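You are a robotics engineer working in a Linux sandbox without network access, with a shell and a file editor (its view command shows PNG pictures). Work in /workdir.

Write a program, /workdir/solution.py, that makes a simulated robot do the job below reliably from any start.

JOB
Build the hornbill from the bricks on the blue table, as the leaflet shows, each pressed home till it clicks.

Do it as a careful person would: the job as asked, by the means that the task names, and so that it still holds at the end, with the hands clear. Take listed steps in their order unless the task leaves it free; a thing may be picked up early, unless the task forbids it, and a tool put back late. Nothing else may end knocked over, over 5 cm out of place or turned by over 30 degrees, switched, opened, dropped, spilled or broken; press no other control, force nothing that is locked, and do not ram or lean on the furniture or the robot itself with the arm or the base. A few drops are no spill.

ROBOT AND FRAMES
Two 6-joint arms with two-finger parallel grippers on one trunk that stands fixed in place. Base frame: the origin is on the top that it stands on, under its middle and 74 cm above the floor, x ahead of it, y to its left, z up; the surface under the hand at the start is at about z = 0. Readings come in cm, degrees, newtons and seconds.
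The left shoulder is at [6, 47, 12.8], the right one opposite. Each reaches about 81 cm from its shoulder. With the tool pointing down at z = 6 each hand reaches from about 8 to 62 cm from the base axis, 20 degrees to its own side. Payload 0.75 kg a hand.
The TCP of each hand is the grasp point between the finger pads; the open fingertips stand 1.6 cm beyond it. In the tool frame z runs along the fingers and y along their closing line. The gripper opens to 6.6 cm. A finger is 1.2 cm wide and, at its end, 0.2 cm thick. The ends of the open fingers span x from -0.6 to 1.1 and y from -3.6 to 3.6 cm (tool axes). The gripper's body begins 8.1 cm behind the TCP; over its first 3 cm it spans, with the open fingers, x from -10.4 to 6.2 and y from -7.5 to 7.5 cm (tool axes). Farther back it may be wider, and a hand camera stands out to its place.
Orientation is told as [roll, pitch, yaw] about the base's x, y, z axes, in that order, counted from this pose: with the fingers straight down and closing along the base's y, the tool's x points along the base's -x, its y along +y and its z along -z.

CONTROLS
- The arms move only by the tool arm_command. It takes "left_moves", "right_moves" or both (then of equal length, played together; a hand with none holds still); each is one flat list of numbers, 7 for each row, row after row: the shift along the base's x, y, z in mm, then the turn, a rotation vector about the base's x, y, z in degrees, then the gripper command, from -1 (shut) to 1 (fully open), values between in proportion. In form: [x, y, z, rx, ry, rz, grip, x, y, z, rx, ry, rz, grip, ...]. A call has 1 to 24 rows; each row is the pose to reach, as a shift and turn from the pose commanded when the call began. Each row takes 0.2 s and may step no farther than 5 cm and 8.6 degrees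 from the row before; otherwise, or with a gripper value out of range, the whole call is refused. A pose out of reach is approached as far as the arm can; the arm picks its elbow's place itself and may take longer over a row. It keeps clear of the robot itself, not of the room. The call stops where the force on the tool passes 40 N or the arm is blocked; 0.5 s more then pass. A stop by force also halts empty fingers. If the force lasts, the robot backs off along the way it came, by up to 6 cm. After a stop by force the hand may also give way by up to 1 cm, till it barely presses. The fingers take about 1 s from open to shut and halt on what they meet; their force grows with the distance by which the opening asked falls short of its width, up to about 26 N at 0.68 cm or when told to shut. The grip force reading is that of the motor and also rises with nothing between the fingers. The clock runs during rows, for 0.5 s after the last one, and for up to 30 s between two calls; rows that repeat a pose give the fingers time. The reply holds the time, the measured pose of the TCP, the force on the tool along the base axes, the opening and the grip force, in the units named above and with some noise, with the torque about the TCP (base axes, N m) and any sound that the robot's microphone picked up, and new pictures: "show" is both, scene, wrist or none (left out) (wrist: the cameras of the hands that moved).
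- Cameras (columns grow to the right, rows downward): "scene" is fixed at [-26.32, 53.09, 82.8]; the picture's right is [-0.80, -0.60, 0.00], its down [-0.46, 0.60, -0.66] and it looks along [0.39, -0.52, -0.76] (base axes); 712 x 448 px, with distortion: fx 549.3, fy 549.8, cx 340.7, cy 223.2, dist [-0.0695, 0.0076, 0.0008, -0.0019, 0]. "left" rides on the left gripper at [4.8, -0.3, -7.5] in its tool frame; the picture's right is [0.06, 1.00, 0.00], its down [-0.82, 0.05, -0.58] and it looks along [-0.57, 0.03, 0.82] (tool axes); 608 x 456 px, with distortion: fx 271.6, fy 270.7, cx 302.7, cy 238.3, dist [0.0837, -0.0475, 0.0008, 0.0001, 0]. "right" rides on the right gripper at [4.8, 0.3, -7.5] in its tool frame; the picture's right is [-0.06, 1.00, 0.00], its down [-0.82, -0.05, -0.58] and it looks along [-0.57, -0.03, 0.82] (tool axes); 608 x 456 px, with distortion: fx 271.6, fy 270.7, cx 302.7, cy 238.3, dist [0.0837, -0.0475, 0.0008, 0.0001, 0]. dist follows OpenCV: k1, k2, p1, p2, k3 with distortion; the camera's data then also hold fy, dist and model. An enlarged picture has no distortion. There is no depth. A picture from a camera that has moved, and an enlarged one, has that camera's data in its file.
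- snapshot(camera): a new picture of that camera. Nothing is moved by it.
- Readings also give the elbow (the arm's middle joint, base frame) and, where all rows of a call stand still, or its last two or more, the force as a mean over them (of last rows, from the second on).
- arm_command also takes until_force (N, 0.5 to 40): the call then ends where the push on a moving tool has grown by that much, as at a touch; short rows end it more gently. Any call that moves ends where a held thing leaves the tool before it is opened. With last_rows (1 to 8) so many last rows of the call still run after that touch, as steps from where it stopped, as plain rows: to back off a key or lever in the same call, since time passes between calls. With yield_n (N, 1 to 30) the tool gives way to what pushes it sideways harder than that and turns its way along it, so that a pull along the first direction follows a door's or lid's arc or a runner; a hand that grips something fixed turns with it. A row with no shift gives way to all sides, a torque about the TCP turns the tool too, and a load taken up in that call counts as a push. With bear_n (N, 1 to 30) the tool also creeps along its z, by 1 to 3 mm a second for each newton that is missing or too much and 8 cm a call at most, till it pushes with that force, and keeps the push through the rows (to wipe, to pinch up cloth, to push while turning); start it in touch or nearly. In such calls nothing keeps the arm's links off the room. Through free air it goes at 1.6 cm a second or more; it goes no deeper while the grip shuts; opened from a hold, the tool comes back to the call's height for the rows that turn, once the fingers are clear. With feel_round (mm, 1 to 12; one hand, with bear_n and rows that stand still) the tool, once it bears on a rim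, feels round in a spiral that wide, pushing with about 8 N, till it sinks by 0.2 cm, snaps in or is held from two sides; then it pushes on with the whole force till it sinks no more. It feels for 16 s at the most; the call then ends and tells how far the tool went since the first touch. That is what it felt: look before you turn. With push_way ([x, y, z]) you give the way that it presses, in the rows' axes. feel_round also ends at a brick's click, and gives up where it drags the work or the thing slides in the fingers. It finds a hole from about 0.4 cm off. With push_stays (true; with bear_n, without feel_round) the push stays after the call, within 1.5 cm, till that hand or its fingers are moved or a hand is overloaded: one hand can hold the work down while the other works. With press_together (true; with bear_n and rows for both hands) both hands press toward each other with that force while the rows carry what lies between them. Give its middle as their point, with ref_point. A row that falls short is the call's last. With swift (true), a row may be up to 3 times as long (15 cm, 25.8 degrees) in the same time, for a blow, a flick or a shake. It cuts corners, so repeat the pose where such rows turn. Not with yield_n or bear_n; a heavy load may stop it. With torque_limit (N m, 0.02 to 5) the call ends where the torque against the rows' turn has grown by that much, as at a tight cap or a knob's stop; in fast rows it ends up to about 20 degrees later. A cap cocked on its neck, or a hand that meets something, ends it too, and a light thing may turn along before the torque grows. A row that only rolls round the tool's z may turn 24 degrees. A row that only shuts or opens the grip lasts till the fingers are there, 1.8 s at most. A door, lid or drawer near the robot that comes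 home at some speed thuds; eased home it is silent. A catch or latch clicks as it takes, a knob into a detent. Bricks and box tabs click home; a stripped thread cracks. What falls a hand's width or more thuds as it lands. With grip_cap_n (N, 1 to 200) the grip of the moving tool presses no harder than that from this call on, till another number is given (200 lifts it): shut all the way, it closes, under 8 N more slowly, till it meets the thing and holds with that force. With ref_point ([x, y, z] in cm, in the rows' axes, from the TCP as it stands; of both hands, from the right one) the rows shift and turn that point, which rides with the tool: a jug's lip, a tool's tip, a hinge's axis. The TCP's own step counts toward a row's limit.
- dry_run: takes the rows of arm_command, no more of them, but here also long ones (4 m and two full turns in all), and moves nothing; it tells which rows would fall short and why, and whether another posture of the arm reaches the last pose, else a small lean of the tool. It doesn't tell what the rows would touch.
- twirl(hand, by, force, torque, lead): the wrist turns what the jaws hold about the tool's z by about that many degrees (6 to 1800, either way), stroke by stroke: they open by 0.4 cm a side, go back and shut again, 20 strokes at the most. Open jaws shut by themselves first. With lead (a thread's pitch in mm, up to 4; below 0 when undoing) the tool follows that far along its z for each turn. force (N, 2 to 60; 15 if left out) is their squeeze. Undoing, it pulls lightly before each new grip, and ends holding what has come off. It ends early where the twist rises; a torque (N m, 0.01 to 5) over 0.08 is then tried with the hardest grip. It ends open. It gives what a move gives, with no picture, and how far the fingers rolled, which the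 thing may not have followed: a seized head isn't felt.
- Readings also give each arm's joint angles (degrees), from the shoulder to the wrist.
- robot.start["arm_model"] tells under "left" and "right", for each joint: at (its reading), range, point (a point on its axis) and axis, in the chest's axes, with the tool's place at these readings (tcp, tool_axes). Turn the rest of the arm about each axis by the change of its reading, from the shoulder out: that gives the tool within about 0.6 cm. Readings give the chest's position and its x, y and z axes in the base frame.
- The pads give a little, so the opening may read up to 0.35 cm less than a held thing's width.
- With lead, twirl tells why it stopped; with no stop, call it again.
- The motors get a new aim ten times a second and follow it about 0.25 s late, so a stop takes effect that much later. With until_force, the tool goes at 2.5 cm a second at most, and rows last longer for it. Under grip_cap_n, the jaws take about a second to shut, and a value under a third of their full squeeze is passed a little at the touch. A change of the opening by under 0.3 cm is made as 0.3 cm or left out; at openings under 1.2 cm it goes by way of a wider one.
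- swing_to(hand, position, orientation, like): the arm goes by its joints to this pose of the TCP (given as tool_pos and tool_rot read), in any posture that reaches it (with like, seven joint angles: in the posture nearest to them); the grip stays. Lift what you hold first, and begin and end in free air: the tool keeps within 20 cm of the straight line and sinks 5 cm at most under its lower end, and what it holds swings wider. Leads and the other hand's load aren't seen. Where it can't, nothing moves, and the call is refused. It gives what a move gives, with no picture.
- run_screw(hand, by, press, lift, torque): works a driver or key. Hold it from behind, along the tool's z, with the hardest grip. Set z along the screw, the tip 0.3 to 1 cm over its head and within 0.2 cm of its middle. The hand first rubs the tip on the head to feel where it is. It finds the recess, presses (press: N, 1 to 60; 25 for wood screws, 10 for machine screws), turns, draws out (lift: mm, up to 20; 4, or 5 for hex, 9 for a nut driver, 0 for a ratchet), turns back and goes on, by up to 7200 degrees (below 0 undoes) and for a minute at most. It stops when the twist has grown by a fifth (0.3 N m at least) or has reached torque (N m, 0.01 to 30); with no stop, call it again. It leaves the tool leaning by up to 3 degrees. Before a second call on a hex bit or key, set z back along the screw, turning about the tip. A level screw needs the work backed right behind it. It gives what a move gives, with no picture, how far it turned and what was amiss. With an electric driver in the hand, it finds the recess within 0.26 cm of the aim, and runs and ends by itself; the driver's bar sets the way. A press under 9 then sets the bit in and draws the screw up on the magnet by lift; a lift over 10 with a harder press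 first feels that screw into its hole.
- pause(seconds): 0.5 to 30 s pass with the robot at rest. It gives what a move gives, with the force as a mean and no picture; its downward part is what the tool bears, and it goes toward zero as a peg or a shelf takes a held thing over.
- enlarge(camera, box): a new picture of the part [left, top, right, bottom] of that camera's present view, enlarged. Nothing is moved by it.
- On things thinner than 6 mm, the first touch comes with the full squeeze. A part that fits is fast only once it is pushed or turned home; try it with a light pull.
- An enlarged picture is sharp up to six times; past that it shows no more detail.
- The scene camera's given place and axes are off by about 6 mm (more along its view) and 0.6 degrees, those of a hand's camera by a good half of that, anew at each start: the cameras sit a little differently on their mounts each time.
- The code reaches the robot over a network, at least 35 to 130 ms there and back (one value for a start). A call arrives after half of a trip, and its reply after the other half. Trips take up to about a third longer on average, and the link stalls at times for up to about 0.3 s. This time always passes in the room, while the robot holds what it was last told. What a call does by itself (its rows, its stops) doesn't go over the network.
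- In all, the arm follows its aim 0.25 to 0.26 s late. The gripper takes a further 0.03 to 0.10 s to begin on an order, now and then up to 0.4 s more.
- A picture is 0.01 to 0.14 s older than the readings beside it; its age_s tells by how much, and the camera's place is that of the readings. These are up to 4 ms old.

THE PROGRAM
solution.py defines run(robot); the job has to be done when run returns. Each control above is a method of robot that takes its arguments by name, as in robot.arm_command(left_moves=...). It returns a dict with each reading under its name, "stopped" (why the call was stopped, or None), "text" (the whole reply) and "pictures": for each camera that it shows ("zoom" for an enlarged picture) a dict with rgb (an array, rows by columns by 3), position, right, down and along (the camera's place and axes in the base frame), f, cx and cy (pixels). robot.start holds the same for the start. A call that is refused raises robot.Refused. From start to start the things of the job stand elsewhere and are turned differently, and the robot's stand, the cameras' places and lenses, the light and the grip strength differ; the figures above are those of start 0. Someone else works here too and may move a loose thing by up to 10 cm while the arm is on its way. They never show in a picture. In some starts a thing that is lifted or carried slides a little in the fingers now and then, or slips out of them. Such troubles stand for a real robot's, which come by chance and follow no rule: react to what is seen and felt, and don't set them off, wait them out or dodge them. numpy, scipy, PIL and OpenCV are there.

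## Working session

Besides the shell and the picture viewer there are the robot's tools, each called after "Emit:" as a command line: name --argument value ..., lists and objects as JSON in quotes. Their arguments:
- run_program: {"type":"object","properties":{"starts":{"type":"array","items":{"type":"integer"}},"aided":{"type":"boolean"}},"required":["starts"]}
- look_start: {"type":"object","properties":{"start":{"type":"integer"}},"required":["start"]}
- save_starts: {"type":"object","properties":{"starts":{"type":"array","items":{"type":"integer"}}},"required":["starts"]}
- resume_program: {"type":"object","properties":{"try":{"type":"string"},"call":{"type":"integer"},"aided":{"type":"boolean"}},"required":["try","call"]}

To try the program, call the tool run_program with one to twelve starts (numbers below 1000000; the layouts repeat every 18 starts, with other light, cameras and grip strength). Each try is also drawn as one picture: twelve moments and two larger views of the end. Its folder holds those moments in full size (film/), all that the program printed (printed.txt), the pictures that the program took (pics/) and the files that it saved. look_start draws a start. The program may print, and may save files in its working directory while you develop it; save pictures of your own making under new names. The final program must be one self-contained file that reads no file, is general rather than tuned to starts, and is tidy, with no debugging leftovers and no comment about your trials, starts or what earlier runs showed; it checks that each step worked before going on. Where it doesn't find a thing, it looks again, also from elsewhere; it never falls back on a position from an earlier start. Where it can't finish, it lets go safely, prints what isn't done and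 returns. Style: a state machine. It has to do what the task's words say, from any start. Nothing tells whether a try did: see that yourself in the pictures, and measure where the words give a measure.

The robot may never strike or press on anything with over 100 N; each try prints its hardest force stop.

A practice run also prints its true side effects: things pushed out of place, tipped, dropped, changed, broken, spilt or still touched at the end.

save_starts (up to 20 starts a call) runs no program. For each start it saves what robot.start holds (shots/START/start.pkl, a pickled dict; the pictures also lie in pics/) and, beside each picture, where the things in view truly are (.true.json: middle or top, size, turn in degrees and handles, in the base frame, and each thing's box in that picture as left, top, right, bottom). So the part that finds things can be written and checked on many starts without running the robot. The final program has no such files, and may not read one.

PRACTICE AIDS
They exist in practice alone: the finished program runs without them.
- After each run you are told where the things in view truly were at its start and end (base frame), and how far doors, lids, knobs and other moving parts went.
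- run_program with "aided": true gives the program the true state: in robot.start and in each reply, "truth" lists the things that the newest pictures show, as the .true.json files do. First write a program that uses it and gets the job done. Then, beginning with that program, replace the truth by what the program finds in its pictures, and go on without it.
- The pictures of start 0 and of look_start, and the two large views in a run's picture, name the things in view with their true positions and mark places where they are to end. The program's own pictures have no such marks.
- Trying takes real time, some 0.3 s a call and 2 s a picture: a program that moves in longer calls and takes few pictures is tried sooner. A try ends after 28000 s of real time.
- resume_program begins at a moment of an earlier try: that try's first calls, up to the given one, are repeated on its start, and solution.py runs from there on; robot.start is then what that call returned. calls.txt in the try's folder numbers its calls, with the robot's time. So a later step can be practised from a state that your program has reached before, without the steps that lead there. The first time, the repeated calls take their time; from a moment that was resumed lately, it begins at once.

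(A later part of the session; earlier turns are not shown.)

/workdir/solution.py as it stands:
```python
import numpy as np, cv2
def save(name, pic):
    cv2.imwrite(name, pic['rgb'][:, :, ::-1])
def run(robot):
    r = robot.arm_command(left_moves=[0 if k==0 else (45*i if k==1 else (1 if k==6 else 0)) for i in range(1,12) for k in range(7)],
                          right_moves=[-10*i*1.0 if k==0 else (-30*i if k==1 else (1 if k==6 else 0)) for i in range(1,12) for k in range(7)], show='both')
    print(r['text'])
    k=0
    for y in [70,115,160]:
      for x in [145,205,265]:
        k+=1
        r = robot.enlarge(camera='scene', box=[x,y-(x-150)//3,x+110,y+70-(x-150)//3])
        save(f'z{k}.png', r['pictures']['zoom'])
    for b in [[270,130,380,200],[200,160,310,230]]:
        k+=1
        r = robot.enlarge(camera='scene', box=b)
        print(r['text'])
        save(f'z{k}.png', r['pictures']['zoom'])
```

View /workdir/v/a.png

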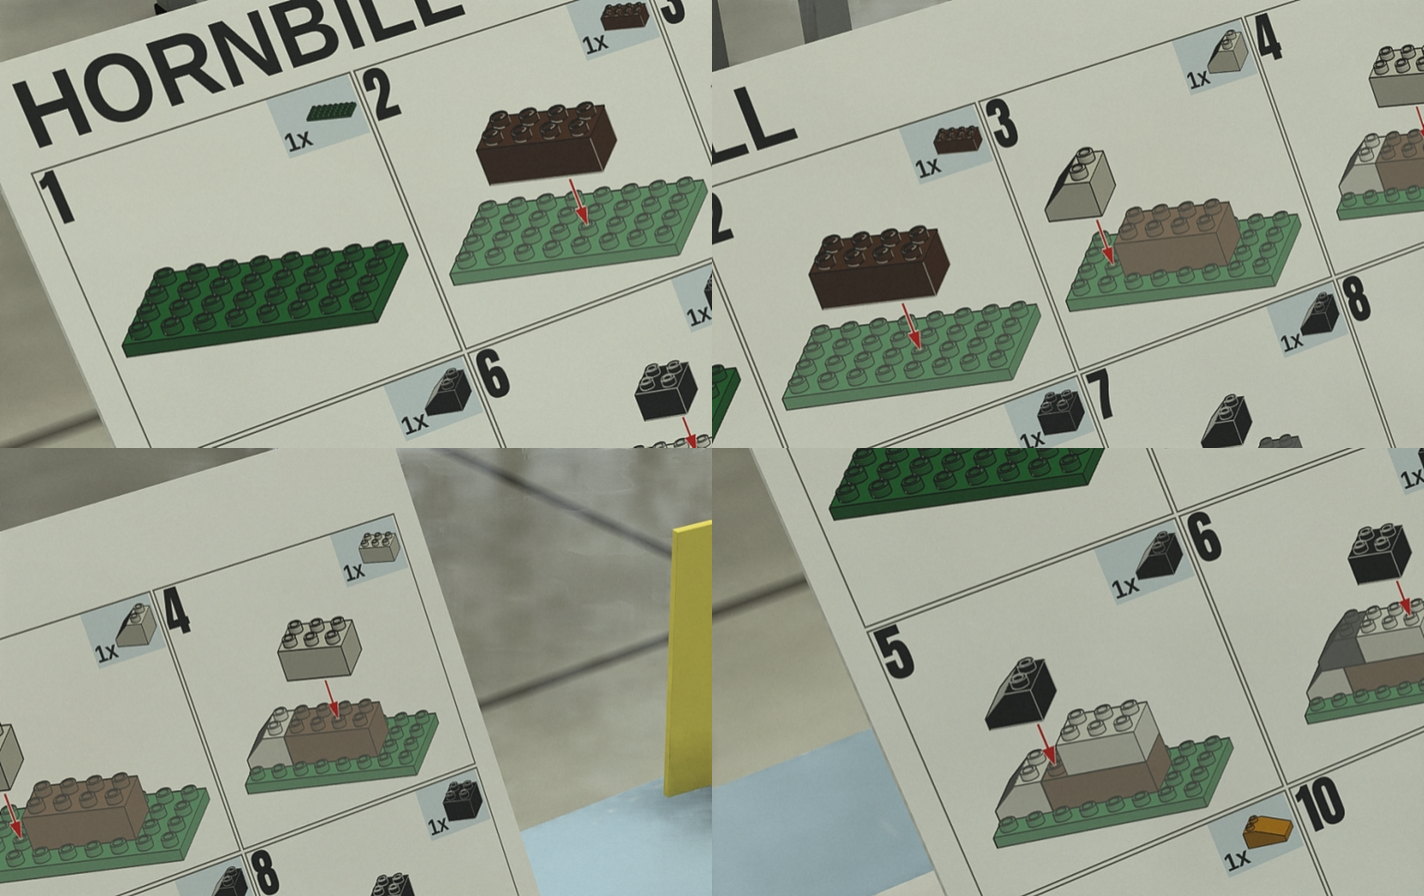

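View /workdir/v/b.png

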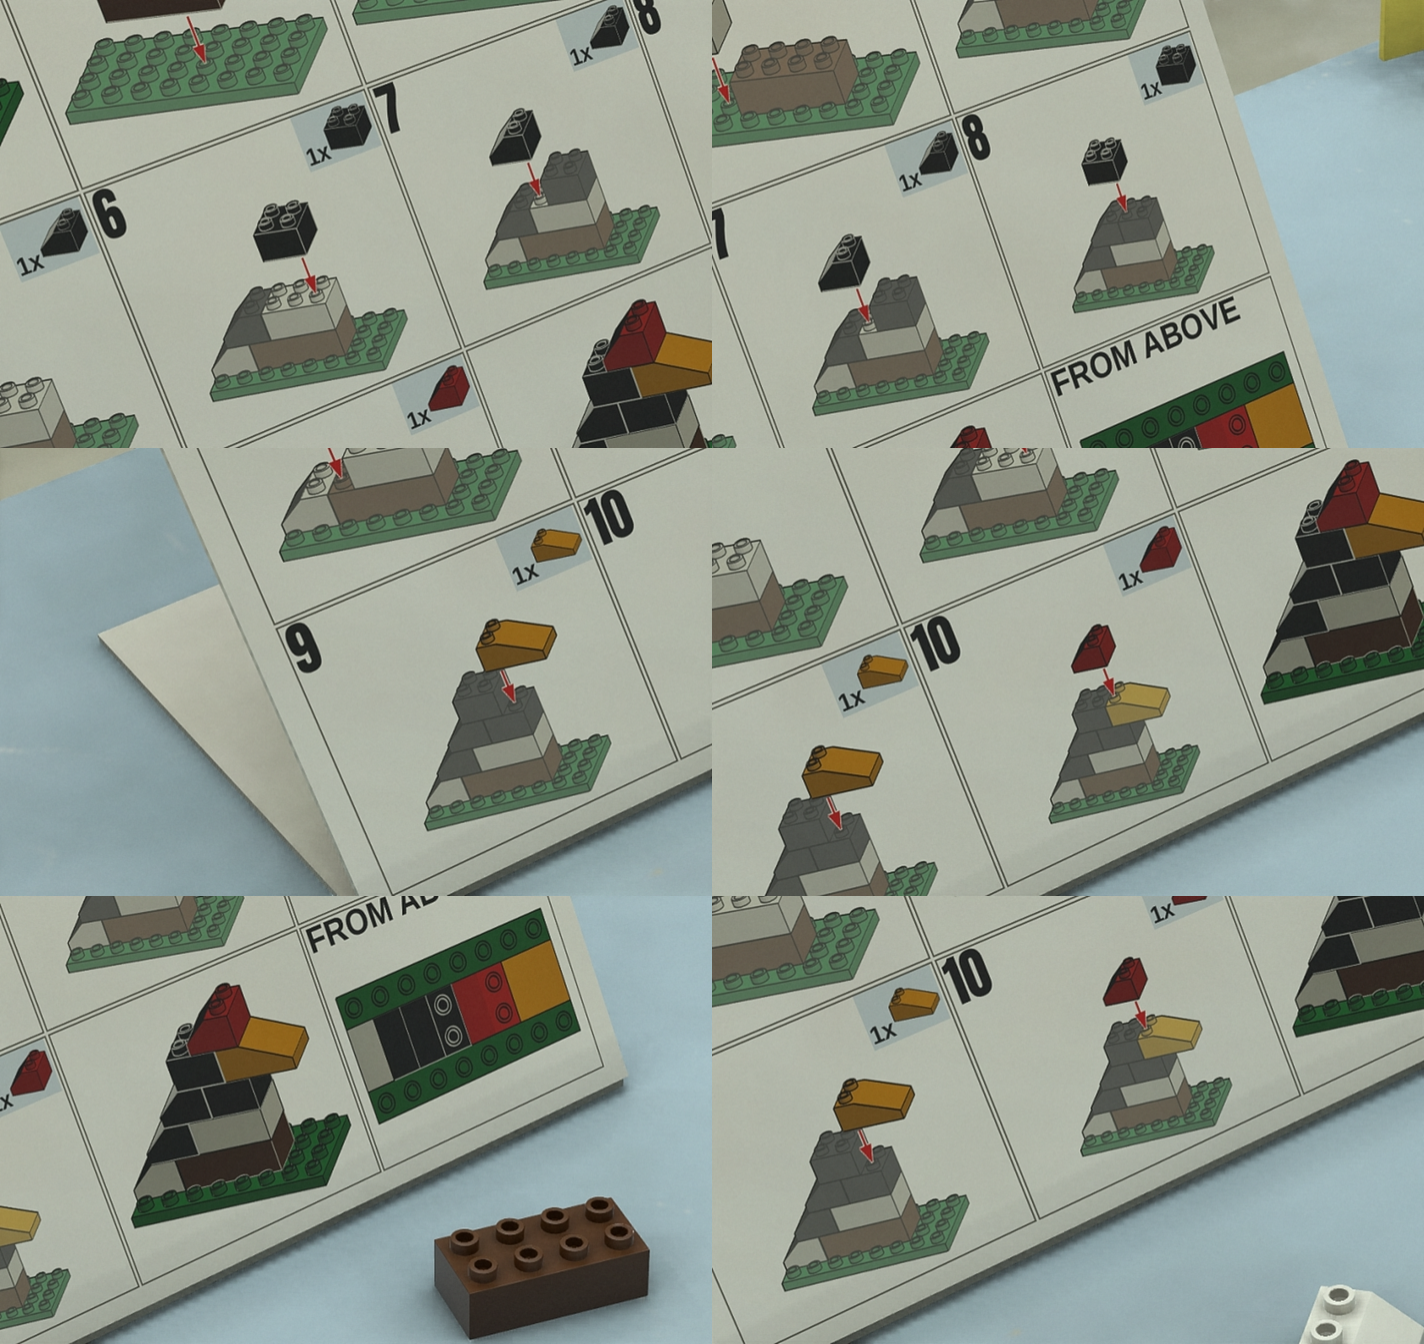

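```bash
cd /workdir; mkdir -p dev; cat > dev/xl.py <<'EOF'
# quick experiment helpers
import numpy as np, cv2, pickle
from scipy.spatial.transform import Rotation as Rot
np.set_printoptions(precision=2, suppress=True, linewidth=170)
R0=np.diag([-1.,1,-1])
def Rof(rpy): return Rot.from_euler('xyz',rpy,degrees=True).as_matrix()@R0
def rpy(R): return Rot.from_matrix(R@R0).as_euler('xyz',degrees=True)
def rv(R): return Rot.from_matrix(R).as_rotvec(degrees=True)
class X:
    def __init__(s,robot):
        s.r=robot; s.last=robot.start; s.grip={'left':1.,'right':1.}; s.log=[]; s.truth=robot.start.get('truth')
    def note(s,r,tag=''):
        if 'left_tool_pos' in r: s.last=r
        if r.get('truth'): s.truth=r['truth']
        s.log.append((tag,r)); return r
    def pos(s,h): return np.array(s.last[h+'_tool_pos'])
    def R(s,h): return Rof(s.last[h+'_tool_rot'])
    def rows(s,h,rows,tag='',**k):
        return s.note(s.r.arm_command(**{h+'_moves':[float(x) for r in rows for x in r]},**k),tag)
    def rel(s,h,d,w=(0,0,0),n=None,hold=0,tag='',**k):
        d=np.array(d,float);w=np.array(w,float)
        n=n or max(1,int(np.ceil(max(np.linalg.norm(d)/3.5,np.linalg.norm(w)/8))))
        rows=[[*(d*10*min(i,n)/n),*(w*min(i,n)/n),s.grip[h]] for i in range(1,n+1+hold)]
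        return s.rows(h,rows,tag,**k)
    def goto(s,h,p,e,it=1,**k):
        for i in range(it):
            r=s.rel(h,np.array(p)-s.pos(h),rv(Rof(e)@s.R(h).T),**k)
        return r
    def st(s,h,tag=''):
        l=s.last
        print(tag,'t',l['time'],l[h+'_tool_pos'],l[h+'_tool_rot'],'F',l[h+'_wrist_force'],'gap',l[h+'_finger_gap'],l[h+'_grip_force'],l['stopped'] or '')
    def snap(s,c,tag):
        r=s.note(s.r.snapshot(camera=c),tag); cv2.imwrite(tag+'.png',r['pictures'][c]['rgb'][:,:,::-1]); return r
    def zoom(s,c,box,tag):
        r=s.note(s.r.enlarge(camera=c,box=box),tag); cv2.imwrite(tag+'.png',r['pictures']['zoom']['rgb'][:,:,::-1]); return r
    def dump(s): pickle.dump(s.log,open('log.pkl','wb'))
EOF
cat > dev/e1.py <<'EOF'
def run(robot):
    x=X(robot); h='right'
    x.rel('left',[-5,25,0])
    x.goto(h,[22.9,-11.5,12],[0,0,70]); x.st(h,'first')
    for i in range(4):
        x.goto(h,[22.9,-11.5,12],[0,0,70]); x.st(h,'it')
    r=x.snap(h,'p12'); print({k:v for k,v in r.items() if k!='pictures'})
    for ax in range(3):
        for sg in (1,-1):
            p0=x.pos(h); out=[]
            for i in range(10):
                d=np.zeros(3); d[ax]=0.1*sg
                x.rel(h,d); out.append((x.pos(h)-p0)*10)
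            print('axis',ax,sg); print(np.array(out).T); x.st(h)
    r=x.note(robot.pause(seconds=3)); x.st(h,'pause')
    x.goto(h,[22.9,-11.5,6],[0,0,70],it=3); x.st(h)
    x.snap(h,'p6'); x.zoom(h,[152,60,456,288],'p6z')
    x.goto(h,[22.9,-11.5,10],[0,0,70])
    x.goto(h,[33.6,-15.6,8],[0,0,72],it=3); x.st(h)
    x.snap(h,'b8'); x.zoom(h,[202,60,406,213],'b8z')
    x.dump()
EOF
cat dev/xl.py dev/e1.py > solution.py
```

```text
(no output)
```

Emit:
run_program --starts '[4]' --aided true

```text
start 4: the program ran to its end; ended at 65 s after 79 calls; force stops 0; side effects: none; picture: runs/004_start4/film.png
truly, at the start (base frame, cm): green base plate middle [22.9, -11.5, 0.5], turned -110.0 degrees; brown two-by-four brick middle [33.6, -15.6, 1.2], turned 72.0 degrees; white two-by-two sloped brick middle [29.8, 1.0, 1.2], turned -139.0 degrees; white two-by-three brick middle [27.7, -40.0, 1.2], turned 31.0 degrees; black two-by-two sloped brick middle [19.0, 11.2, 1.2], turned 5.0 degrees; black two-by-two brick middle [22.1, 2.0, 1.2], turned 145.0 degrees; black two-by-two sloped brick middle [30.4, 12.0, 1.2], turned -51.0 degrees; black two-by-two brick middle [21.6, -33.0, 1.2], turned -25.0 degrees; yellow two-by-three sloped brick middle [5.1, -11.1, 1.2], turned 15.0 degrees; red two-by-two sloped brick middle [8.0, 26.3, 1.2], turned 12.0 degrees; leaflet middle [50.2, -4.7, 13.3], turned -90.0 degrees
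truly, at the end (base frame, cm): green base plate middle [22.9, -11.5, 0.5], turned -110.0 degrees; brown two-by-four brick middle [33.6, -15.6, 1.2], turned 72.0 degrees; white two-by-two sloped brick middle [29.8, 1.0, 1.2], turned -139.0 degrees; white two-by-three brick middle [27.7, -40.0, 1.2], turned 31.0 degrees; black two-by-two sloped brick middle [19.0, 11.2, 1.2], turned 5.0 degrees; black two-by-two brick middle [22.1, 2.0, 1.2], turned 145.0 degrees; black two-by-two sloped brick middle [30.4, 12.0, 1.2], turned -51.0 degrees; black two-by-two brick middle [21.6, -33.0, 1.2], turned -25.0 degrees; yellow two-by-three sloped brick middle [5.1, -11.1, 1.2], turned 15.0 degrees; red two-by-two sloped brick middle [8.0, 26.3, 1.2], turned 12.0 degrees; leaflet middle [50.2, -4.7, 13.3], turned -90.0 degrees
5.0, 'tilt': 0, 'foot_top_z': [0.0, 2.3]}, {'name': 'black two-by-two sloped brick', 'centre': [30.4, 12.0, 1.2], 'size': [3.2, 3.2, 2.3], 'yaw': -51.0, 'tilt': 0, 'foot_top_z': [0.0, 2.3]}, {'name': 'black two-by-two brick', 'centre': [21.6, -33.0, 1.2], 'size': [3.2, 3.2, 2.3], 'yaw': -25.0, 'tilt': 0, 'foot_top_z': [0.0, 2.3]}, {'name': 'yellow two-by-three sloped brick', 'centre': [5.1, -11.1, 1.2], 'size': [4.8, 3.2, 2.3], 'yaw': 15.0, 'tilt': 0, 'foot_top_z': [0.0, 2.3]}, {'name': 'red two-by-two sloped brick', 'centre': [8.0, 26.3, 1.2], 'size': [3.2, 3.2, 2.3], 'yaw': 12.0, 'tilt': 0, 'foot_top_z': [0.0, 2.3]}, {'name': 'leaflet', 'centre': [50.2, -4.7, 13.3], 'size': [42.0, 19.3, 26.5], 'yaw': -90.0, 'tilt': 0, 'foot_top_z': [0.0, 26.5]}]}
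axis 0 1
[[-0.7  0.1  1.   2.2  3.5  3.6  5.   6.3  7.2  8.8]
 [ 0.6  0.4  0.2  0.3  0.7  0.9  1.3  0.7  0.4  1. ]
 [ 0.1  0.3  0.4  1.1  2.3  2.4  2.5  2.9  2.9  3.1]]
 t 15.5 [23.53, -11.54, 12.03] [0.2, 0.3, 69.8] F [-3.1, -3.9, -1.2] gap 6.6 0.0 
axis 0 -1
[[ 0.1  0.1  0.1 -0.5 -1.3 -1.5 -2.2 -2.8 -3.5 -4.4]
 [ 0.1  0.1  0.2  0.8  1.2  1.6  1.9  2.2  2.3  2.6]
 [ 0.1  0.2  0.3  0.4  0.5  0.4  0.3  0.2 -0.2 -0.5]]
 t 23.2 [23.09, -11.28, 11.98] [0.2, 0.2, 70.0] F [2.5, 4.3, 0.9] gap 6.6 0.0 
axis 1 1
[[-0.5 -0.9 -2.2 -2.3 -2.7 -2.8 -2.7 -2.4 -2.8 -2.5]
 [ 0.1  0.2  0.5  0.5  1.   1.7  3.1  3.7  4.1  5.4]
 [ 0.1  0.   0.1  0.1  0.3  0.5  0.6 -0.3 -0.2  0.1]]
 t 30.8 [22.84, -10.74, 11.99] [0.2, 0.2, 69.9] F [-2.2, -5.1, -0.9] gap 6.6 0.0 
axis 1 -1
[[-0.5 -0.5 -0.5 -0.2 -0.3 -0.7 -0.7 -1.6 -1.7 -1.9]
 [ 0.4  0.5  0.5  1.   0.9 -0.4 -0.6 -1.5 -2.3 -3.9]
 [ 0.1  0.2  0.2  0.1  0.  -1.  -1.1 -1.9 -2.  -2.8]]
 t 38.7 [22.65, -11.13, 11.71] [0.3, 0.6, 69.9] F [2.6, 5.5, 0.0] gap 6.6 0.1 
axis 2 1
[[-0.2 -0.4 -0.6 -0.8 -0.8 -0.8 -0.9 -1.3 -1.2 -1.4]
 [-0.4 -0.7 -1.  -1.7 -2.2 -2.7 -2.8 -3.6 -3.7 -4.3]
 [ 0.1  0.9  1.   1.6  1.7  2.3  3.1  3.8  4.7  5.3]]
 t 46.4 [22.51, -11.56, 12.24] [0.4, 1.4, 69.8] F [-0.6, 0.1, -3.2] gap 6.6 0.0 
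axis 2 -1
[[ 0.   0.5  0.8  1.2  1.8  2.1  2.1  2.1  2.1  2. ]
 [ 0.4  1.4  1.8  2.5  3.2  3.6  3.9  3.9  4.   3.8]
 [ 0.9  0.7  0.9  1.2  1.1  1.1  1.   1.  -0.2 -1.1]]
 t 54.1 [22.71, -11.18, 12.13] [0.2, 0.0, 69.8] F [1.2, 3.9, 1.6] gap 6.6 0.0 
pause t 57.7 [22.7, -11.22, 12.09] [0.3, 0.1, 69.8] F [-0.5, 1.6, 0.8] gap 6.6 0.0 
 t 60.2 [22.94, -11.61, 5.88] [0.0, 0.1, 69.9] F [0.3, 1.2, 2.2] gap 6.6 0.1 
 t 64.4 [33.66, -15.49, 7.9] [0.0, 0.1, 72.3] F [-2.4, -4.5, -0.4] gap 6.6 0.1
```

```bash
cd /workdir; head -c 1500 runs/004_start4/printed.txt; python3 -c "
import cv2,numpy as np
d='runs/004_start4/'
a=[cv2.imread(d+f'{n}.png') for n in ['p6','p6z','b8','b8z']]
print([x.shape for x in a])
a=[cv2.resize(x,(608,456)) for x in a]
cv2.imwrite('v/a.png',np.vstack([np.hstack(a[0:2]),np.hstack([a[2],a[3]])]))"
```

```text
first t 4.5 [23.07, -11.72, 12.58] [0.7, -0.3, 69.5] F [0.4, 1.0, 1.8] gap 6.6 0.0 
it t 5.3 [22.97, -11.57, 11.96] [0.3, -0.1, 70.2] F [0.3, 1.1, 2.3] gap 6.6 0.0 
it t 6.1 [22.88, -11.52, 11.73] [0.2, 0.1, 70.4] F [-0.6, -0.8, 1.3] gap 6.6 0.1 
it t 6.9 [22.84, -11.54, 11.69] [-0.4, 0.3, 69.9] F [0.4, -2.0, -0.5] gap 6.6 0.0 
it t 7.6 [22.65, -11.64, 11.72] [0.0, 0.8, 69.8] F [-1.7, -1.6, -0.3] gap 6.6 0.2 
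{'stopped': None, 'text': 'taken', 'taken': '', 'truth': [{'name': 'green base plate', 'centre': [22.9, -11.5, 0.5], 'size': [12.8, 6.4, 1.1], 'yaw': -110.0, 'tilt': 0, 'foot_top_z': [0.0, 1.1]}, {'name': 'brown two-by-four brick', 'centre': [33.6, -15.6, 1.2], 'size': [6.4, 3.2, 2.3], 'yaw': 72.0, 'tilt': 0, 'foot_top_z': [0.0, 2.3]}, {'name': 'white two-by-two sloped brick', 'centre': [29.8, 1.0, 1.2], 'size': [3.2, 3.2, 2.3], 'yaw': -139.0, 'tilt': 0, 'foot_top_z': [0.0, 2.3]}, {'name': 'white two-by-three brick', 'centre': [27.7, -40.0, 1.2], 'size': [4.8, 3.2, 2.3], 'yaw': 31.0, 'tilt': 0, 'foot_top_z': [0.0, 2.3]}, {'name': 'black two-by-two sloped brick', 'centre': [19.0, 11.2, 1.2], 'size': [3.2, 3.2, 2.3], 'yaw': 5.0, 'tilt': 0, 'foot_top_z': [0.0, 2.3]}, {'name': 'black two-by-two brick', 'centre': [22.1, 2.0, 1.2], 'size': [3.2, 3.2, 2.3], 'yaw': 145.0, 'tilt': 0, 'foot_top_z': [0.0, 2.3]}, {'name': 'black two-by-two sloped brick', 'centre': [30.4, 12.0, 1.2], 'size': [3.2, 3.2, 2.3], 'yaw': -51.0, 'tilt': 0, 'foot_top_z': [0.0, 2.3]}, {'name': 'black two-by-t[(456, 608, 3), (454, 608, 3), (456, 608, 3), (454, 608, 3)]
```

View /workdir/v/a.png

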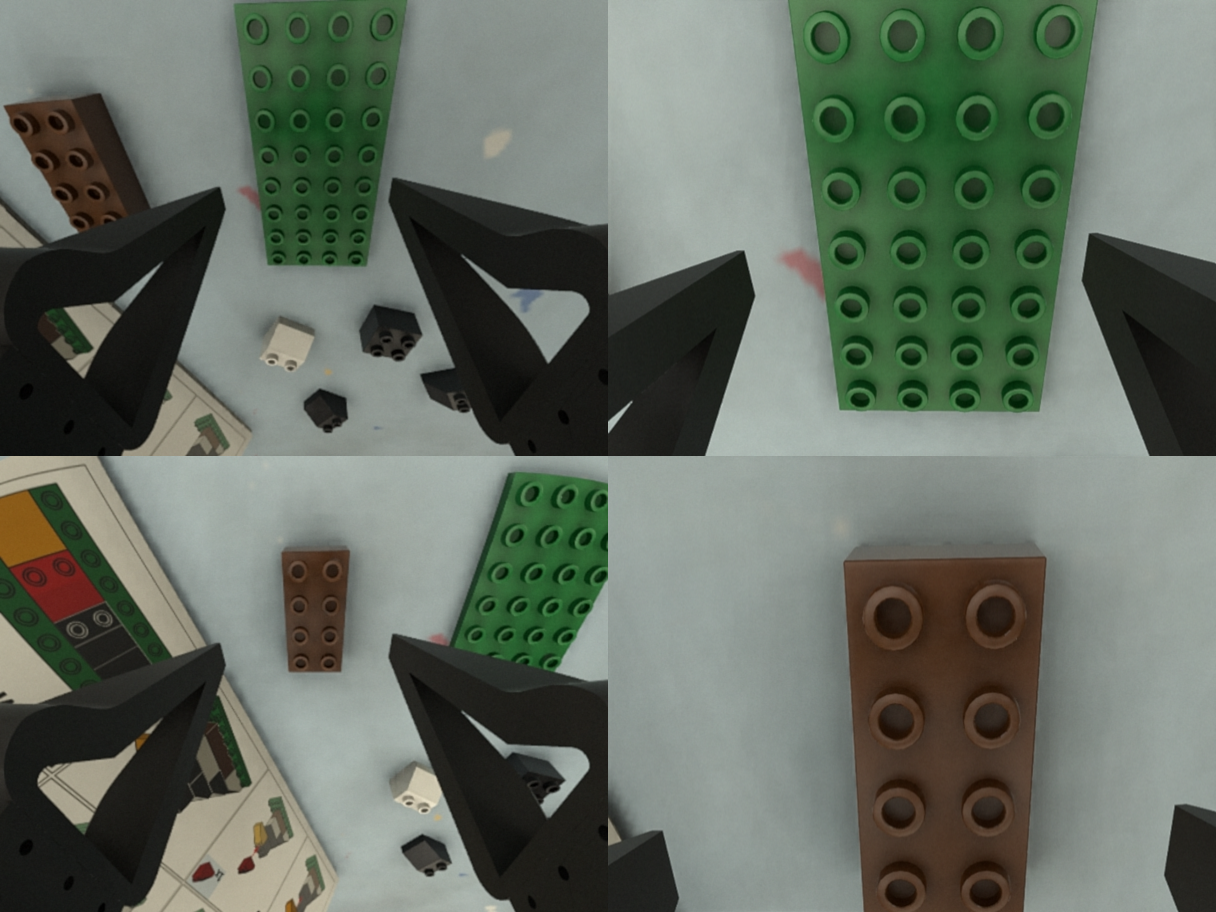

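```bash
cd /workdir; mkdir -p src; cat > src/a_geom.py <<'EOF'
import cv2
import numpy as np
from scipy.spatial.transform import Rotation

# ----------------------------------------------------------------------------
# Poses (4 x 4 matrices, centimetres, degrees)
# ----------------------------------------------------------------------------

UP = np.array([0.0, 0.0, 1.0])
FINGERS_DOWN = np.diag([-1.0, 1.0, -1.0])


def pose(rot=None, pos=(0, 0, 0)):
    out = np.eye(4)
    if rot is not None:
        out[:3, :3] = rot
    out[:3, 3] = pos
    return out


def turn(vector):
    return Rotation.from_rotvec(np.asarray(vector, float), degrees=True).as_matrix()


def turn_vector(rot):
    return Rotation.from_matrix(rot[:3, :3]).as_rotvec(degrees=True)


def flat_pose(x, y, yaw, z=0.0):
    return pose(turn([0, 0, yaw]), (x, y, z))


def inverse(a):
    return pose(a[:3, :3].T, -a[:3, :3].T @ a[:3, 3])


def carry(a, points):
    return np.asarray(points, float) @ a[:3, :3].T + a[:3, 3]


def yaw_of(a):
    return float(np.degrees(np.arctan2(a[1, 0], a[0, 0])))


def wrap(angle):
    return (angle + 180.0) % 360.0 - 180.0


def norm(vector):
    return float(np.linalg.norm(vector))


def unit(vector):
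    vector = np.asarray(vector, float)
    return vector / np.maximum(np.linalg.norm(vector, axis=-1, keepdims=True), 1e-9)


def angle_between(a, b):
    return float(np.degrees(np.arccos(np.clip(unit(a) @ unit(b), -1, 1))))


def turn_onto(a, b):
    """The least rotation that takes direction a to direction b."""
    return turn(unit(np.cross(a, b)) * angle_between(a, b))


# ----------------------------------------------------------------------------
# The bricks
# ----------------------------------------------------------------------------

PITCH, BRICK_H, PLATE_H, LIP_H = 1.6, 1.92, 0.64, 0.34
STUD_R, HOLE_R, STUD_H, PLAY = 0.47, 0.31, 0.42, 0.01


class Solid:
    """A convex side profile (x, z) drawn out along y, with hollow studs on top."""

    def __init__(self, profile, half_width, studs=(), step=0.16):
        profile = np.array(profile, float)
        self.studs = np.array(studs, float).reshape(-1, 2)
        self.top = profile[:, 1].max()
        self.half = np.array([np.abs(profile[:, 0]).max(), half_width])
        self.corners = np.array([(x, y, z) for x, z in profile for y in (-half_width, half_width)])
        self.middle = np.array([0, 0, self.top / 2])
        normals, offsets, lines = [(0, 1, 0), (0, -1, 0)], [half_width] * 2, []
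        for (x0, z0), (x1, z1) in zip(profile, np.roll(profile, -1, axis=0)):
            normals.append(unit([z1 - z0, 0, x0 - x1]))
            offsets.append(normals[-1] @ (x0, 0, z0))
            lines.append(((x0, -half_width, z0), (x0, half_width, z0)))
            lines += [((x0, y, z0), (x1, y, z1)) for y in (-half_width, half_width)]
        self.normals, self.offsets = np.array(normals, float), np.array(offsets)
        points, tangents, kinds = [], [], []
        for a, b in np.array(lines):
            count = max(1, round(norm(b - a) / step))
            points.append(a + np.outer((np.arange(count) + 0.5) / count, b - a))
            tangents.append(np.tile(unit(b - a), (count, 1)))
            kinds.append(np.zeros(count, int))
        rims = ((STUD_R, STUD_H), (HOLE_R, STUD_H), (STUD_R, 0.0))
        for x, y in self.studs:
            for kind, (radius, z) in enumerate(rims, 1):
                a = np.linspace(0, 2 * np.pi, round(2 * np.pi * radius / step), endpoint=False)
                points.append(np.c_[x + radius * np.cos(a), y + radius * np.sin(a), 0 * a + self.top + z])
                tangents.append(np.c_[-np.sin(a), np.cos(a), 0 * a])
                kinds.append(np.full(len(a), kind))
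        self.points, self.tangents, self.kinds = map(np.concatenate, (points, tangents, kinds))

    def hides(self, points, eye, grow=-0.012):
        """Which points (in this solid's frame) it hides from the eye."""
        rays = eye - points
        room = self.offsets + grow - points @ self.normals.T
        rate = rays @ self.normals.T
        rate[np.abs(rate) < 1e-9] = 1e-9
        t = room / rate
        hidden = np.where(rate < 0, t, 0).max(1).clip(0) < np.where(rate > 0, t, 1).min(1).clip(None, 1)
        if len(self.studs):
            rise = np.where(np.abs(rays[:, 2]) < 1e-9, 1e-9, rays[:, 2])
            ends = (np.array([[self.top], [self.top + STUD_H + grow]]) - points[:, 2]) / rise
            t0, t1 = ends.min(0).clip(0), ends.max(0).clip(None, 1)
            pick = np.flatnonzero((t0 < t1) & ~hidden)
            flat = rays[pick, None, :2]
            away = self.studs[None] - points[pick, None, :2]
            t = (away * flat).sum(2) / np.maximum((flat ** 2).sum(2), 1e-9)
            t = np.clip(t, t0[pick, None], t1[pick, None])
            hidden[pick] = (((away - t[..., None] * flat) ** 2).sum(2) < (STUD_R + grow) ** 2).any(1)
        return hidden


def brick_solid(long, wide=2, height=BRICK_H, sloped=False):
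    """Its origin is the middle of its foot; a slope falls toward +x from one row of studs."""
    x, y = long * PITCH / 2 - PLAY, wide * PITCH / 2 - PLAY
    top = [(x, LIP_H), (PITCH - x, height)] if sloped else [(x, height)]
    studs = [((i - (long - 1) / 2) * PITCH, (j - (wide - 1) / 2) * PITCH)
             for i in range(1 if sloped else long) for j in range(wide)]
    return Solid([(-x, 0), (x, 0), *top, (-x, height)], y, studs)
EOF
cat > src/b_fit.py <<'EOF'


# ----------------------------------------------------------------------------
# Pictures, and fitting the edges of known solids to them
# ----------------------------------------------------------------------------

class View:
    """A picture freed of distortion, with the camera's pose as the robot reads it."""

    def __init__(self, picture):
        self.rgb = np.ascontiguousarray(picture["rgb"], np.uint8)
        self.height, self.width = self.rgb.shape[:2]
        self.f = np.array([picture["f"], picture.get("fy", picture["f"])], float)
        self.c = np.array([picture["cx"], picture["cy"]], float)
        self.valid = np.ones(self.rgb.shape[:2], bool)
        if np.any(picture.get("dist", 0)):
            lens = np.array([[self.f[0], 0, self.c[0]], [0, self.f[1], self.c[1]], [0, 0, 1]])
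            u, v = cv2.initUndistortRectifyMap(lens, np.array(picture["dist"], float), None, lens,
                                               (self.width, self.height), cv2.CV_32FC1)
            self.rgb = cv2.remap(self.rgb, u, v, cv2.INTER_CUBIC, borderMode=cv2.BORDER_REPLICATE)
            self.valid = (u >= 0) & (v >= 0) & (u <= self.width - 1) & (v <= self.height - 1)
        axes = np.array([picture["right"], picture["down"], picture["along"]], float).T
        self.pose = pose(Rotation.from_matrix(axes).as_matrix(), picture["position"])
        self._slopes = None

    def pixels(self, points):
        """Points in the camera's frame to pixels."""
        return points[..., :2] / np.maximum(points[..., 2:], 1e-3) * self.f + self.c

    def rays(self, pixels):
        flat = (np.asarray(pixels, float) - self.c) / self.f
        return np.concatenate([flat, np.ones_like(flat[..., :1])], -1)

    def inside(self, pixels, margin=0):
        return ((pixels >= margin) & (pixels <= np.array([self.width, self.height]) - 1 - margin)).all(-1)

    def lookup(self, image, pixels):
        u = np.clip(np.rint(pixels[..., 0]), 0, self.width - 1).astype(int)
        v = np.clip(np.rint(pixels[..., 1]), 0, self.height - 1).astype(int)
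        return image[v, u]

    def slopes(self):
        """The colour gradient as three planes (xx, xy, yy), in units of the picture's grain."""
        if self._slopes is None:
            tone = np.sqrt(cv2.GaussianBlur(self.rgb.astype(np.float32), (0, 0), 0.8) + 12)
            grey = tone.mean(2, keepdims=True)
            tone = np.concatenate([grey, 0.6 * (tone - grey)], 2)
            gx, gy = cv2.Scharr(tone, -1, 1, 0), cv2.Scharr(tone, -1, 0, 1)
            planes = np.dstack([(gx * gx).sum(2), (gx * gy).sum(2), (gy * gy).sum(2)])
            self._slopes = planes / max(np.percentile(planes[::3, ::3, 0] + planes[::3, ::3, 2], 45), 0.05)
        return self._slopes

    def edge_strength(self, pixels, normals):
        """How strong an edge with these normals is at these pixels (rows share a normal)."""
        s = cv2.remap(self.slopes(), pixels.astype(np.float32), None, cv2.INTER_LINEAR)
        nx, ny = normals[:, :1], normals[:, 1:]
        across = s[..., 0] * nx * nx + 2 * s[..., 1] * nx * ny + s[..., 2] * ny * ny
        whole = s[..., 0] + s[..., 2] + 1e-6
        return np.sqrt(across.clip(0)) * (across / whole).clip(0, 1) ** 3


def visible_edges(view, parts, place, screens=(), usable=None):
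    """Edge points and tangents (in the body's frame) that show when it lies at place.

    parts and screens list (solid, pose): parts in the body's frame, screens in the camera's.
    """
    points = np.concatenate([carry(at, solid.points) for solid, at in parts])
    tangents = np.concatenate([solid.tangents @ at[:3, :3].T for solid, at in parts])
    kinds = np.concatenate([solid.kinds for solid, _ in parts])
    seen = carry(place, points)
    pixels = view.pixels(seen)
    keep = (seen[:, 2] > 1) & view.inside(pixels, 3) & view.lookup(view.valid if usable is None else usable, pixels)
    blockers = [(solid, place @ at, -0.012) for solid, at in parts] + [(s, at, 0.06) for s, at in screens]
    for solid, at, grow in blockers:
        back = inverse(at)
        keep[keep] = ~solid.hides(carry(back, seen[keep]), back[:3, 3], grow)
    return points[keep], tangents[keep], kinds[keep]


def edge_pixels(view, place, points, tangents):
    """Pixels, normals, and how each moves along its normal with the body's shift and turn."""
    seen = carry(place, points)
    pixels = view.pixels(seen)
    along = unit(view.pixels(seen + 0.01 * tangents @ place[:3, :3].T) - pixels)
    normals = np.c_[-along[:, 1], along[:, 0]]
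    scaled = normals * view.f / seen[:, 2:]
    pull = np.c_[scaled, -(scaled * seen[:, :2]).sum(1) / seen[:, 2]] @ place[:3, :3]
    return pixels, normals, np.c_[pull, np.radians(np.cross(points, pull))]


def edge_support(view, place, points, tangents):
    """For each edge point, from 0 to 1, whether the picture has an edge right there."""
    if not len(points):
        return np.zeros(0)
    pixels, normals, _ = edge_pixels(view, place, points, tangents)
    offsets = np.array([-2.5, -0.8, 0, 0.8, 2.5])
    strength = view.edge_strength(pixels[:, None] + offsets[:, None] * normals[:, None], normals)
    here = strength[:, 1:4].max(1)
    ridge = (here / (strength[:, [0, 4]].max(1) + 1e-6)).clip(0, 1.2) / 1.2
    return here ** 2 / (here ** 2 + 2.5 ** 2) * ridge ** 2


def fit_edges(view, parts, place, slack, reach=(8, 4, 2.5), screens=(), usable=None, anchor=None):
    """Refine a body's pose in the camera's frame.

    slack tells how far it may be from anchor: three shifts (cm) and three turns (degrees) in
    its own axes. reach lists the search widths in pixels. Gives the pose and the edges' support.
    """
    anchor = place if anchor is None else anchor
    stiffness = np.diag(1 / np.square(np.asarray(slack, float)))
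    for width in reach:
        points, tangents, _ = visible_edges(view, parts, place, screens, usable)
        if len(points) < 12:
            return place, np.zeros(1)
        pixels, normals, rates = edge_pixels(view, place, points, tangents)
        offsets = np.arange(-np.ceil(1.6 * width) - 1, np.ceil(1.6 * width) + 1.1, 0.5)
        strength = view.edge_strength(pixels[:, None] + offsets[:, None] * normals[:, None], normals)
        before, here, after = strength[:, :-2], strength[:, 1:-1], strength[:, 2:]
        weight = np.where((here > before) & (here >= after), here ** 2 / (here ** 2 + 3.0 ** 2), 0)
        spots = offsets[1:-1] + 0.25 * (after - before) / np.maximum(2 * here - before - after, 1e-6)
        best = np.argsort(-weight, axis=1)[:, :8]
        weight, spots = np.take_along_axis(weight, best, 1), np.take_along_axis(spots, best, 1)
        off = inverse(anchor) @ place
        off = np.r_[off[:3, 3], turn_vector(off)]
        step = np.zeros(6)
        for sigma in np.geomspace(0.6 * width, max(0.7, 0.2 * width), 10):
            misses = spots - (rates @ step)[:, None]
            votes = weight * np.exp(-0.5 * (misses / sigma) ** 2)
            total = votes.sum(1)
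            miss = (votes * misses).sum(1) / (total + 1e-9)
            trust = total / (total + 0.25) / (6 * sigma ** 2)
            normal = (rates.T * trust) @ rates + stiffness
            step += np.linalg.solve(normal, rates.T @ (trust * miss) - stiffness @ (off + step))
        place = place @ pose(turn(step[3:]), step[:3])
    return place, edge_support(view, place, points, tangents)


def slide_search(view, parts, place, width, screens=(), usable=None, count=1):
    """Poses to which the body comes when its edges slide over the picture to where they fit."""
    points, tangents, _ = visible_edges(view, parts, place, screens, usable)
    if len(points) < 12:
        return []
    every = max(1, len(points) // 260)
    pixels, normals, _ = edge_pixels(view, place, points[::every], tangents[::every])
    stride = max(1.5, width / 20)
    line = np.arange(-width, width + 0.1, stride)
    shifts = np.stack(np.meshgrid(line, line), -1).reshape(-1, 2)
    strength = view.edge_strength(pixels[:, None] + shifts[None], normals)
    score = (strength ** 2 / (strength ** 2 + 3.0 ** 2)).mean(0).reshape(len(line), -1).astype(np.float32)
    peaks = np.flatnonzero(score >= cv2.dilate(score, np.ones((5, 5))))
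    peaks = peaks[np.argsort(-score.ravel()[peaks])[:count]]
    middle = carry(place, points.mean(0))
    moves = [view.rays(view.pixels(middle) + shifts[k]) * middle[2] - middle for k in peaks]
    return [(float(score.ravel()[k]), pose(pos=move) @ place) for k, move in zip(peaks, moves)]
EOF
cat > dev/viz.py <<'EOF'
import glob,pickle,time,sys,json
def load_src(g, names=None):
    for f in sorted(glob.glob('/workdir/src/*.py')):
        if names is None or f.split('/')[-1][0] in names: exec(compile(open(f).read(),f,'exec'),g)
import numpy as np, cv2
np.set_printoptions(precision=2, suppress=True, linewidth=170)
def draw(g,view,items,scale=2,usable=None,gamma=1.0,crop=None):
    im=view.rgb[:,:,::-1]
    if gamma!=1: im=(255*(im/255.)**gamma).astype(np.uint8)
    im=cv2.resize(im,None,fx=scale,fy=scale,interpolation=cv2.INTER_CUBIC)
    for it in items:
        parts,place=it[:2]; screens=it[2] if len(it)>2 else ()
        p,t,k=g['visible_edges'](view,parts,place,screens,usable)
        if not len(p): continue
        sup=g['edge_support'](view,place,p,t)
        for (u,v),s in zip(view.pixels(g['carry'](place,p)),sup):
            cv2.circle(im,(int(((u+.5)*scale-.5)*16),int(((v+.5)*scale-.5)*16)),int(8*scale),(0,255,255) if s>.5 else (255,0,255),-1,cv2.LINE_AA,4)
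    if crop: im=im[crop[1]*scale:crop[3]*scale,crop[0]*scale:crop[2]*scale]
    return im
def grid(ims,cols,size=None):
    size=size or ims[0].shape[1::-1]
    ims=[cv2.resize(i,size,interpolation=cv2.INTER_AREA) for i in ims]
    while len(ims)%cols: ims.append(np.zeros_like(ims[0]))
    return np.vstack([np.hstack(ims[i:i+cols]) for i in range(0,len(ims),cols)])
EOF
cat > dev/t1.py <<'EOF'
from viz import *
load_src(globals())
log=dict(pickle.load(open('/workdir/runs/004_start4/log.pkl','rb')))
plate=brick_solid(8,4,PLATE_H); brown=brick_solid(4)
ims=[]
for tag,sol,W in [('p12',plate,flat_pose(22.9,-11.5,-110)),('p6',plate,flat_pose(22.9,-11.5,-110)),('p6z',plate,flat_pose(22.9,-11.5,-110)),('b8',brown,flat_pose(33.6,-15.6,72)),('b8z',brown,flat_pose(33.6,-15.6,72))]:
    v=View(list(log[tag]['pictures'].values())[0]); parts=[(sol,np.eye(4))]
    P=inverse(v.pose)@W; t=time.time()
    res=[]
    for sc,P1 in slide_search(v,parts,P,v.f[0]*0.13,count=4):
        P2,s=fit_edges(v,parts,P1,[1,1,1,5,5,5],reach=(14,10,8,6,4,2.5,2))
        res.append((s.mean(),P2)); 
    s,P2=max(res,key=lambda a:a[0])
    E=W@inverse(P2)@inverse(v.pose)
    print(tag,np.array([r[0] for r in res]),'seen at',(v.pose@P2)[:3,3],'rot err',turn_vector(E),'cam err',carry(E,v.pose[:3,3])-v.pose[:3,3],time.time()-t)
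    if tag[-1]=='z': ims.append(draw(globals(),v,[(parts,P2)],crop=(130,0,510,456)))
cv2.imwrite('/workdir/v/a.png',np.hstack(ims))
EOF
cd dev; python3 t1.py
```

```text
p12 [0.64 0.6  0.46 0.41] seen at [ 22.05 -10.98  -0.75] rot err [-0.73 -2.81  1.89] cam err [ 0.03 -0.32  0.73] 0.34097814559936523
p6 [0.69 0.66 0.46 0.43] seen at [ 22.38 -11.13  -0.75] rot err [-1.17 -2.02  2.36] cam err [ 0.22 -0.15  0.8 ] 0.2950780391693115
p6z [0.9  0.61 0.87 0.59] seen at [ 22.37 -11.11  -0.74] rot err [-1.27 -2.06  2.26] cam err [ 0.22 -0.13  0.8 ] 0.26415252685546875
b8 [0.71 0.48 0.45 0.71] seen at [ 33.09 -15.04  -0.85] rot err [-1.66 -2.03  1.95] cam err [ 0.09 -0.14  0.94] 0.14725136756896973
b8z [0.9  0.67 0.23 0.78] seen at [ 33.1  -15.    -0.83] rot err [-2.2  -1.65  1.92] cam err [ 0.19 -0.02  0.98] 0.1262350082397461
```

View /workdir/v/a.png

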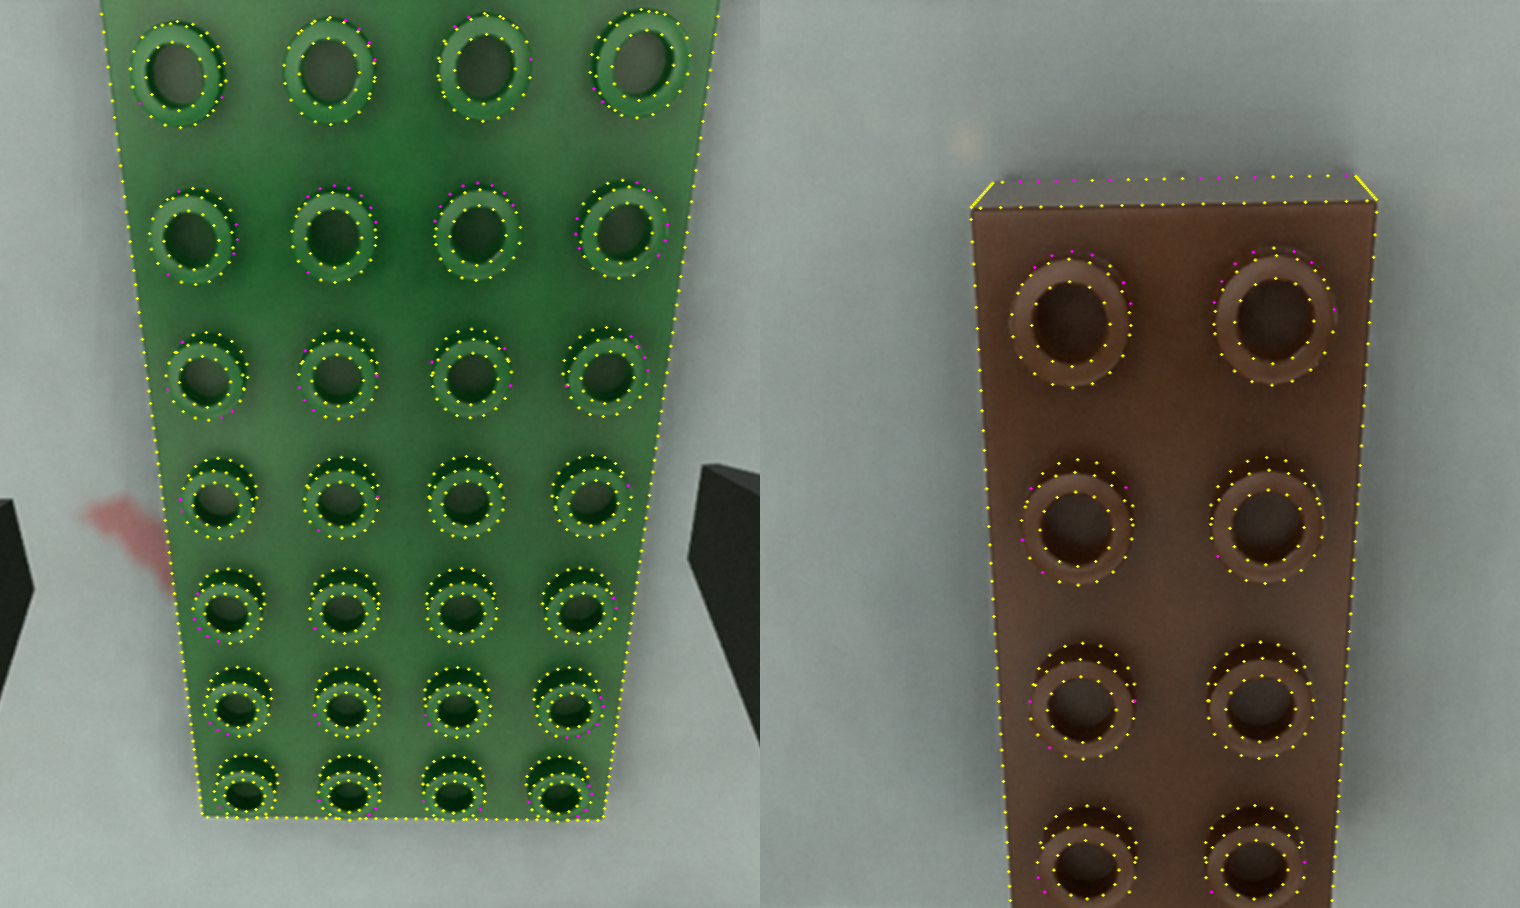

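```bash
cd /workdir; cat > dev/xl2.py <<'EOF'
I4=np.eye(4)
SOL={'green base plate':brick_solid(8,4,PLATE_H),'brown two-by-four brick':brick_solid(4),'two-by-two sloped brick':brick_solid(2,sloped=True),
 'two-by-three sloped brick':brick_solid(3,sloped=True),'two-by-three brick':brick_solid(3),'two-by-two brick':brick_solid(2)}
def sol_of(name):
    for k,v in SOL.items():
        if name.endswith(k): return v
def tool(x,h): return pose(x.R(h),x.pos(h))
def shot(x,h,box,tag):
    r=x.zoom(h,box,tag); return View(r['pictures']['zoom'])
def track(v,parts,P,width,screens=(),slack=(1,1,1,5,5,5),usable=None):
    res=[]
    for sc,P1 in slide_search(v,parts,P,width,screens,usable,count=3):
        res.append(fit_edges(v,parts,P1,slack,reach=(12,8,6,4,2.5,2),screens=screens,usable=usable))
    P2,s=max(res,key=lambda a:a[1].mean()); return P2,s.mean()
def mount(x,h):
    s=x.r.start
    if h not in s['pictures']: s=x.note(x.r.arm_command(**{h+'_moves':[0,0,0,0,0,0,x.grip[h]]},show='wrist'))
    return inverse(pose(Rof(s[h+'_tool_rot']),s[h+'_tool_pos']))@View(s['pictures'][h]).pose
def correction(v,P,cam_body,G):
    """shift, turn that bring body (cam_body) to G in the object's frame"""
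    C=v.pose.copy(); C[:3,:3]=turn_onto((C@P)[:3,2],UP)@C[:3,:3]
    B=C@cam_body; D=C@P@G
    return B,D
def settle(x,h,T,n=4,tol=0.04):
    for i in range(n):
        d=T[:3,3]-x.pos(h); w=turn_vector(T[:3,:3]@x.R(h).T)
        if norm(d)<tol and norm(w)<0.3: break
        x.rel(h,d,w)
def moved(x,h,v,M,B,D):
    C=v.pose.copy(); T=C@inverse(M)
    # true-ish tool before and after
    return T
EOF
cat > dev/e2.py <<'EOF'
def run(robot):
    x=X(robot); h='right'; M=mount(x,h); print(M)
    x.rel('left',[-5,25,0])
    x.goto(h,[24,-22,14],[0,0,70],it=2)
    for g in (1,0.5,0,-0.5,-1):
        x.grip[h]=g; x.rel(h,[0,0,0],hold=4); x.st(h,f'g{g}')
        x.snap(h,f'f{g}'); 
        if g in(1,0,-1): x.zoom(h,[182,110,426,293],f'fz{g}')
    x.grip[h]=1
    # side views of the bricks
    k=0
    for p,yaws in [((29.8,1.0),(-49,130)),((19,11.2),(95,50)),((22.1,2),(100,)),((5.1,-11.1),(105,150)),((27.7,-40),(-20,))]:
        for yaw in yaws:
            d=np.array([np.cos(np.radians(yaw)),np.sin(np.radians(yaw))])
            x.goto(h,[*(np.array(p)-3*d),9],[0,0,yaw],it=2); x.st(h,f's{k}')
            r=x.note(robot.snapshot(camera=h),f'sf{k}'); v=View(r['pictures'][h]); u=v.pixels(carry(inverse(v.pose),[*p,0.5]))
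            x.zoom(h,[int(u[0]-80),int(u[1]-60),int(u[0]+80),int(u[1]+60)],f's{k}'); k+=1
    x.dump()
EOF
cat src/a_geom.py src/b_fit.py dev/xl.py dev/xl2.py dev/e2.py > solution.py
```

```text
(no output)
```

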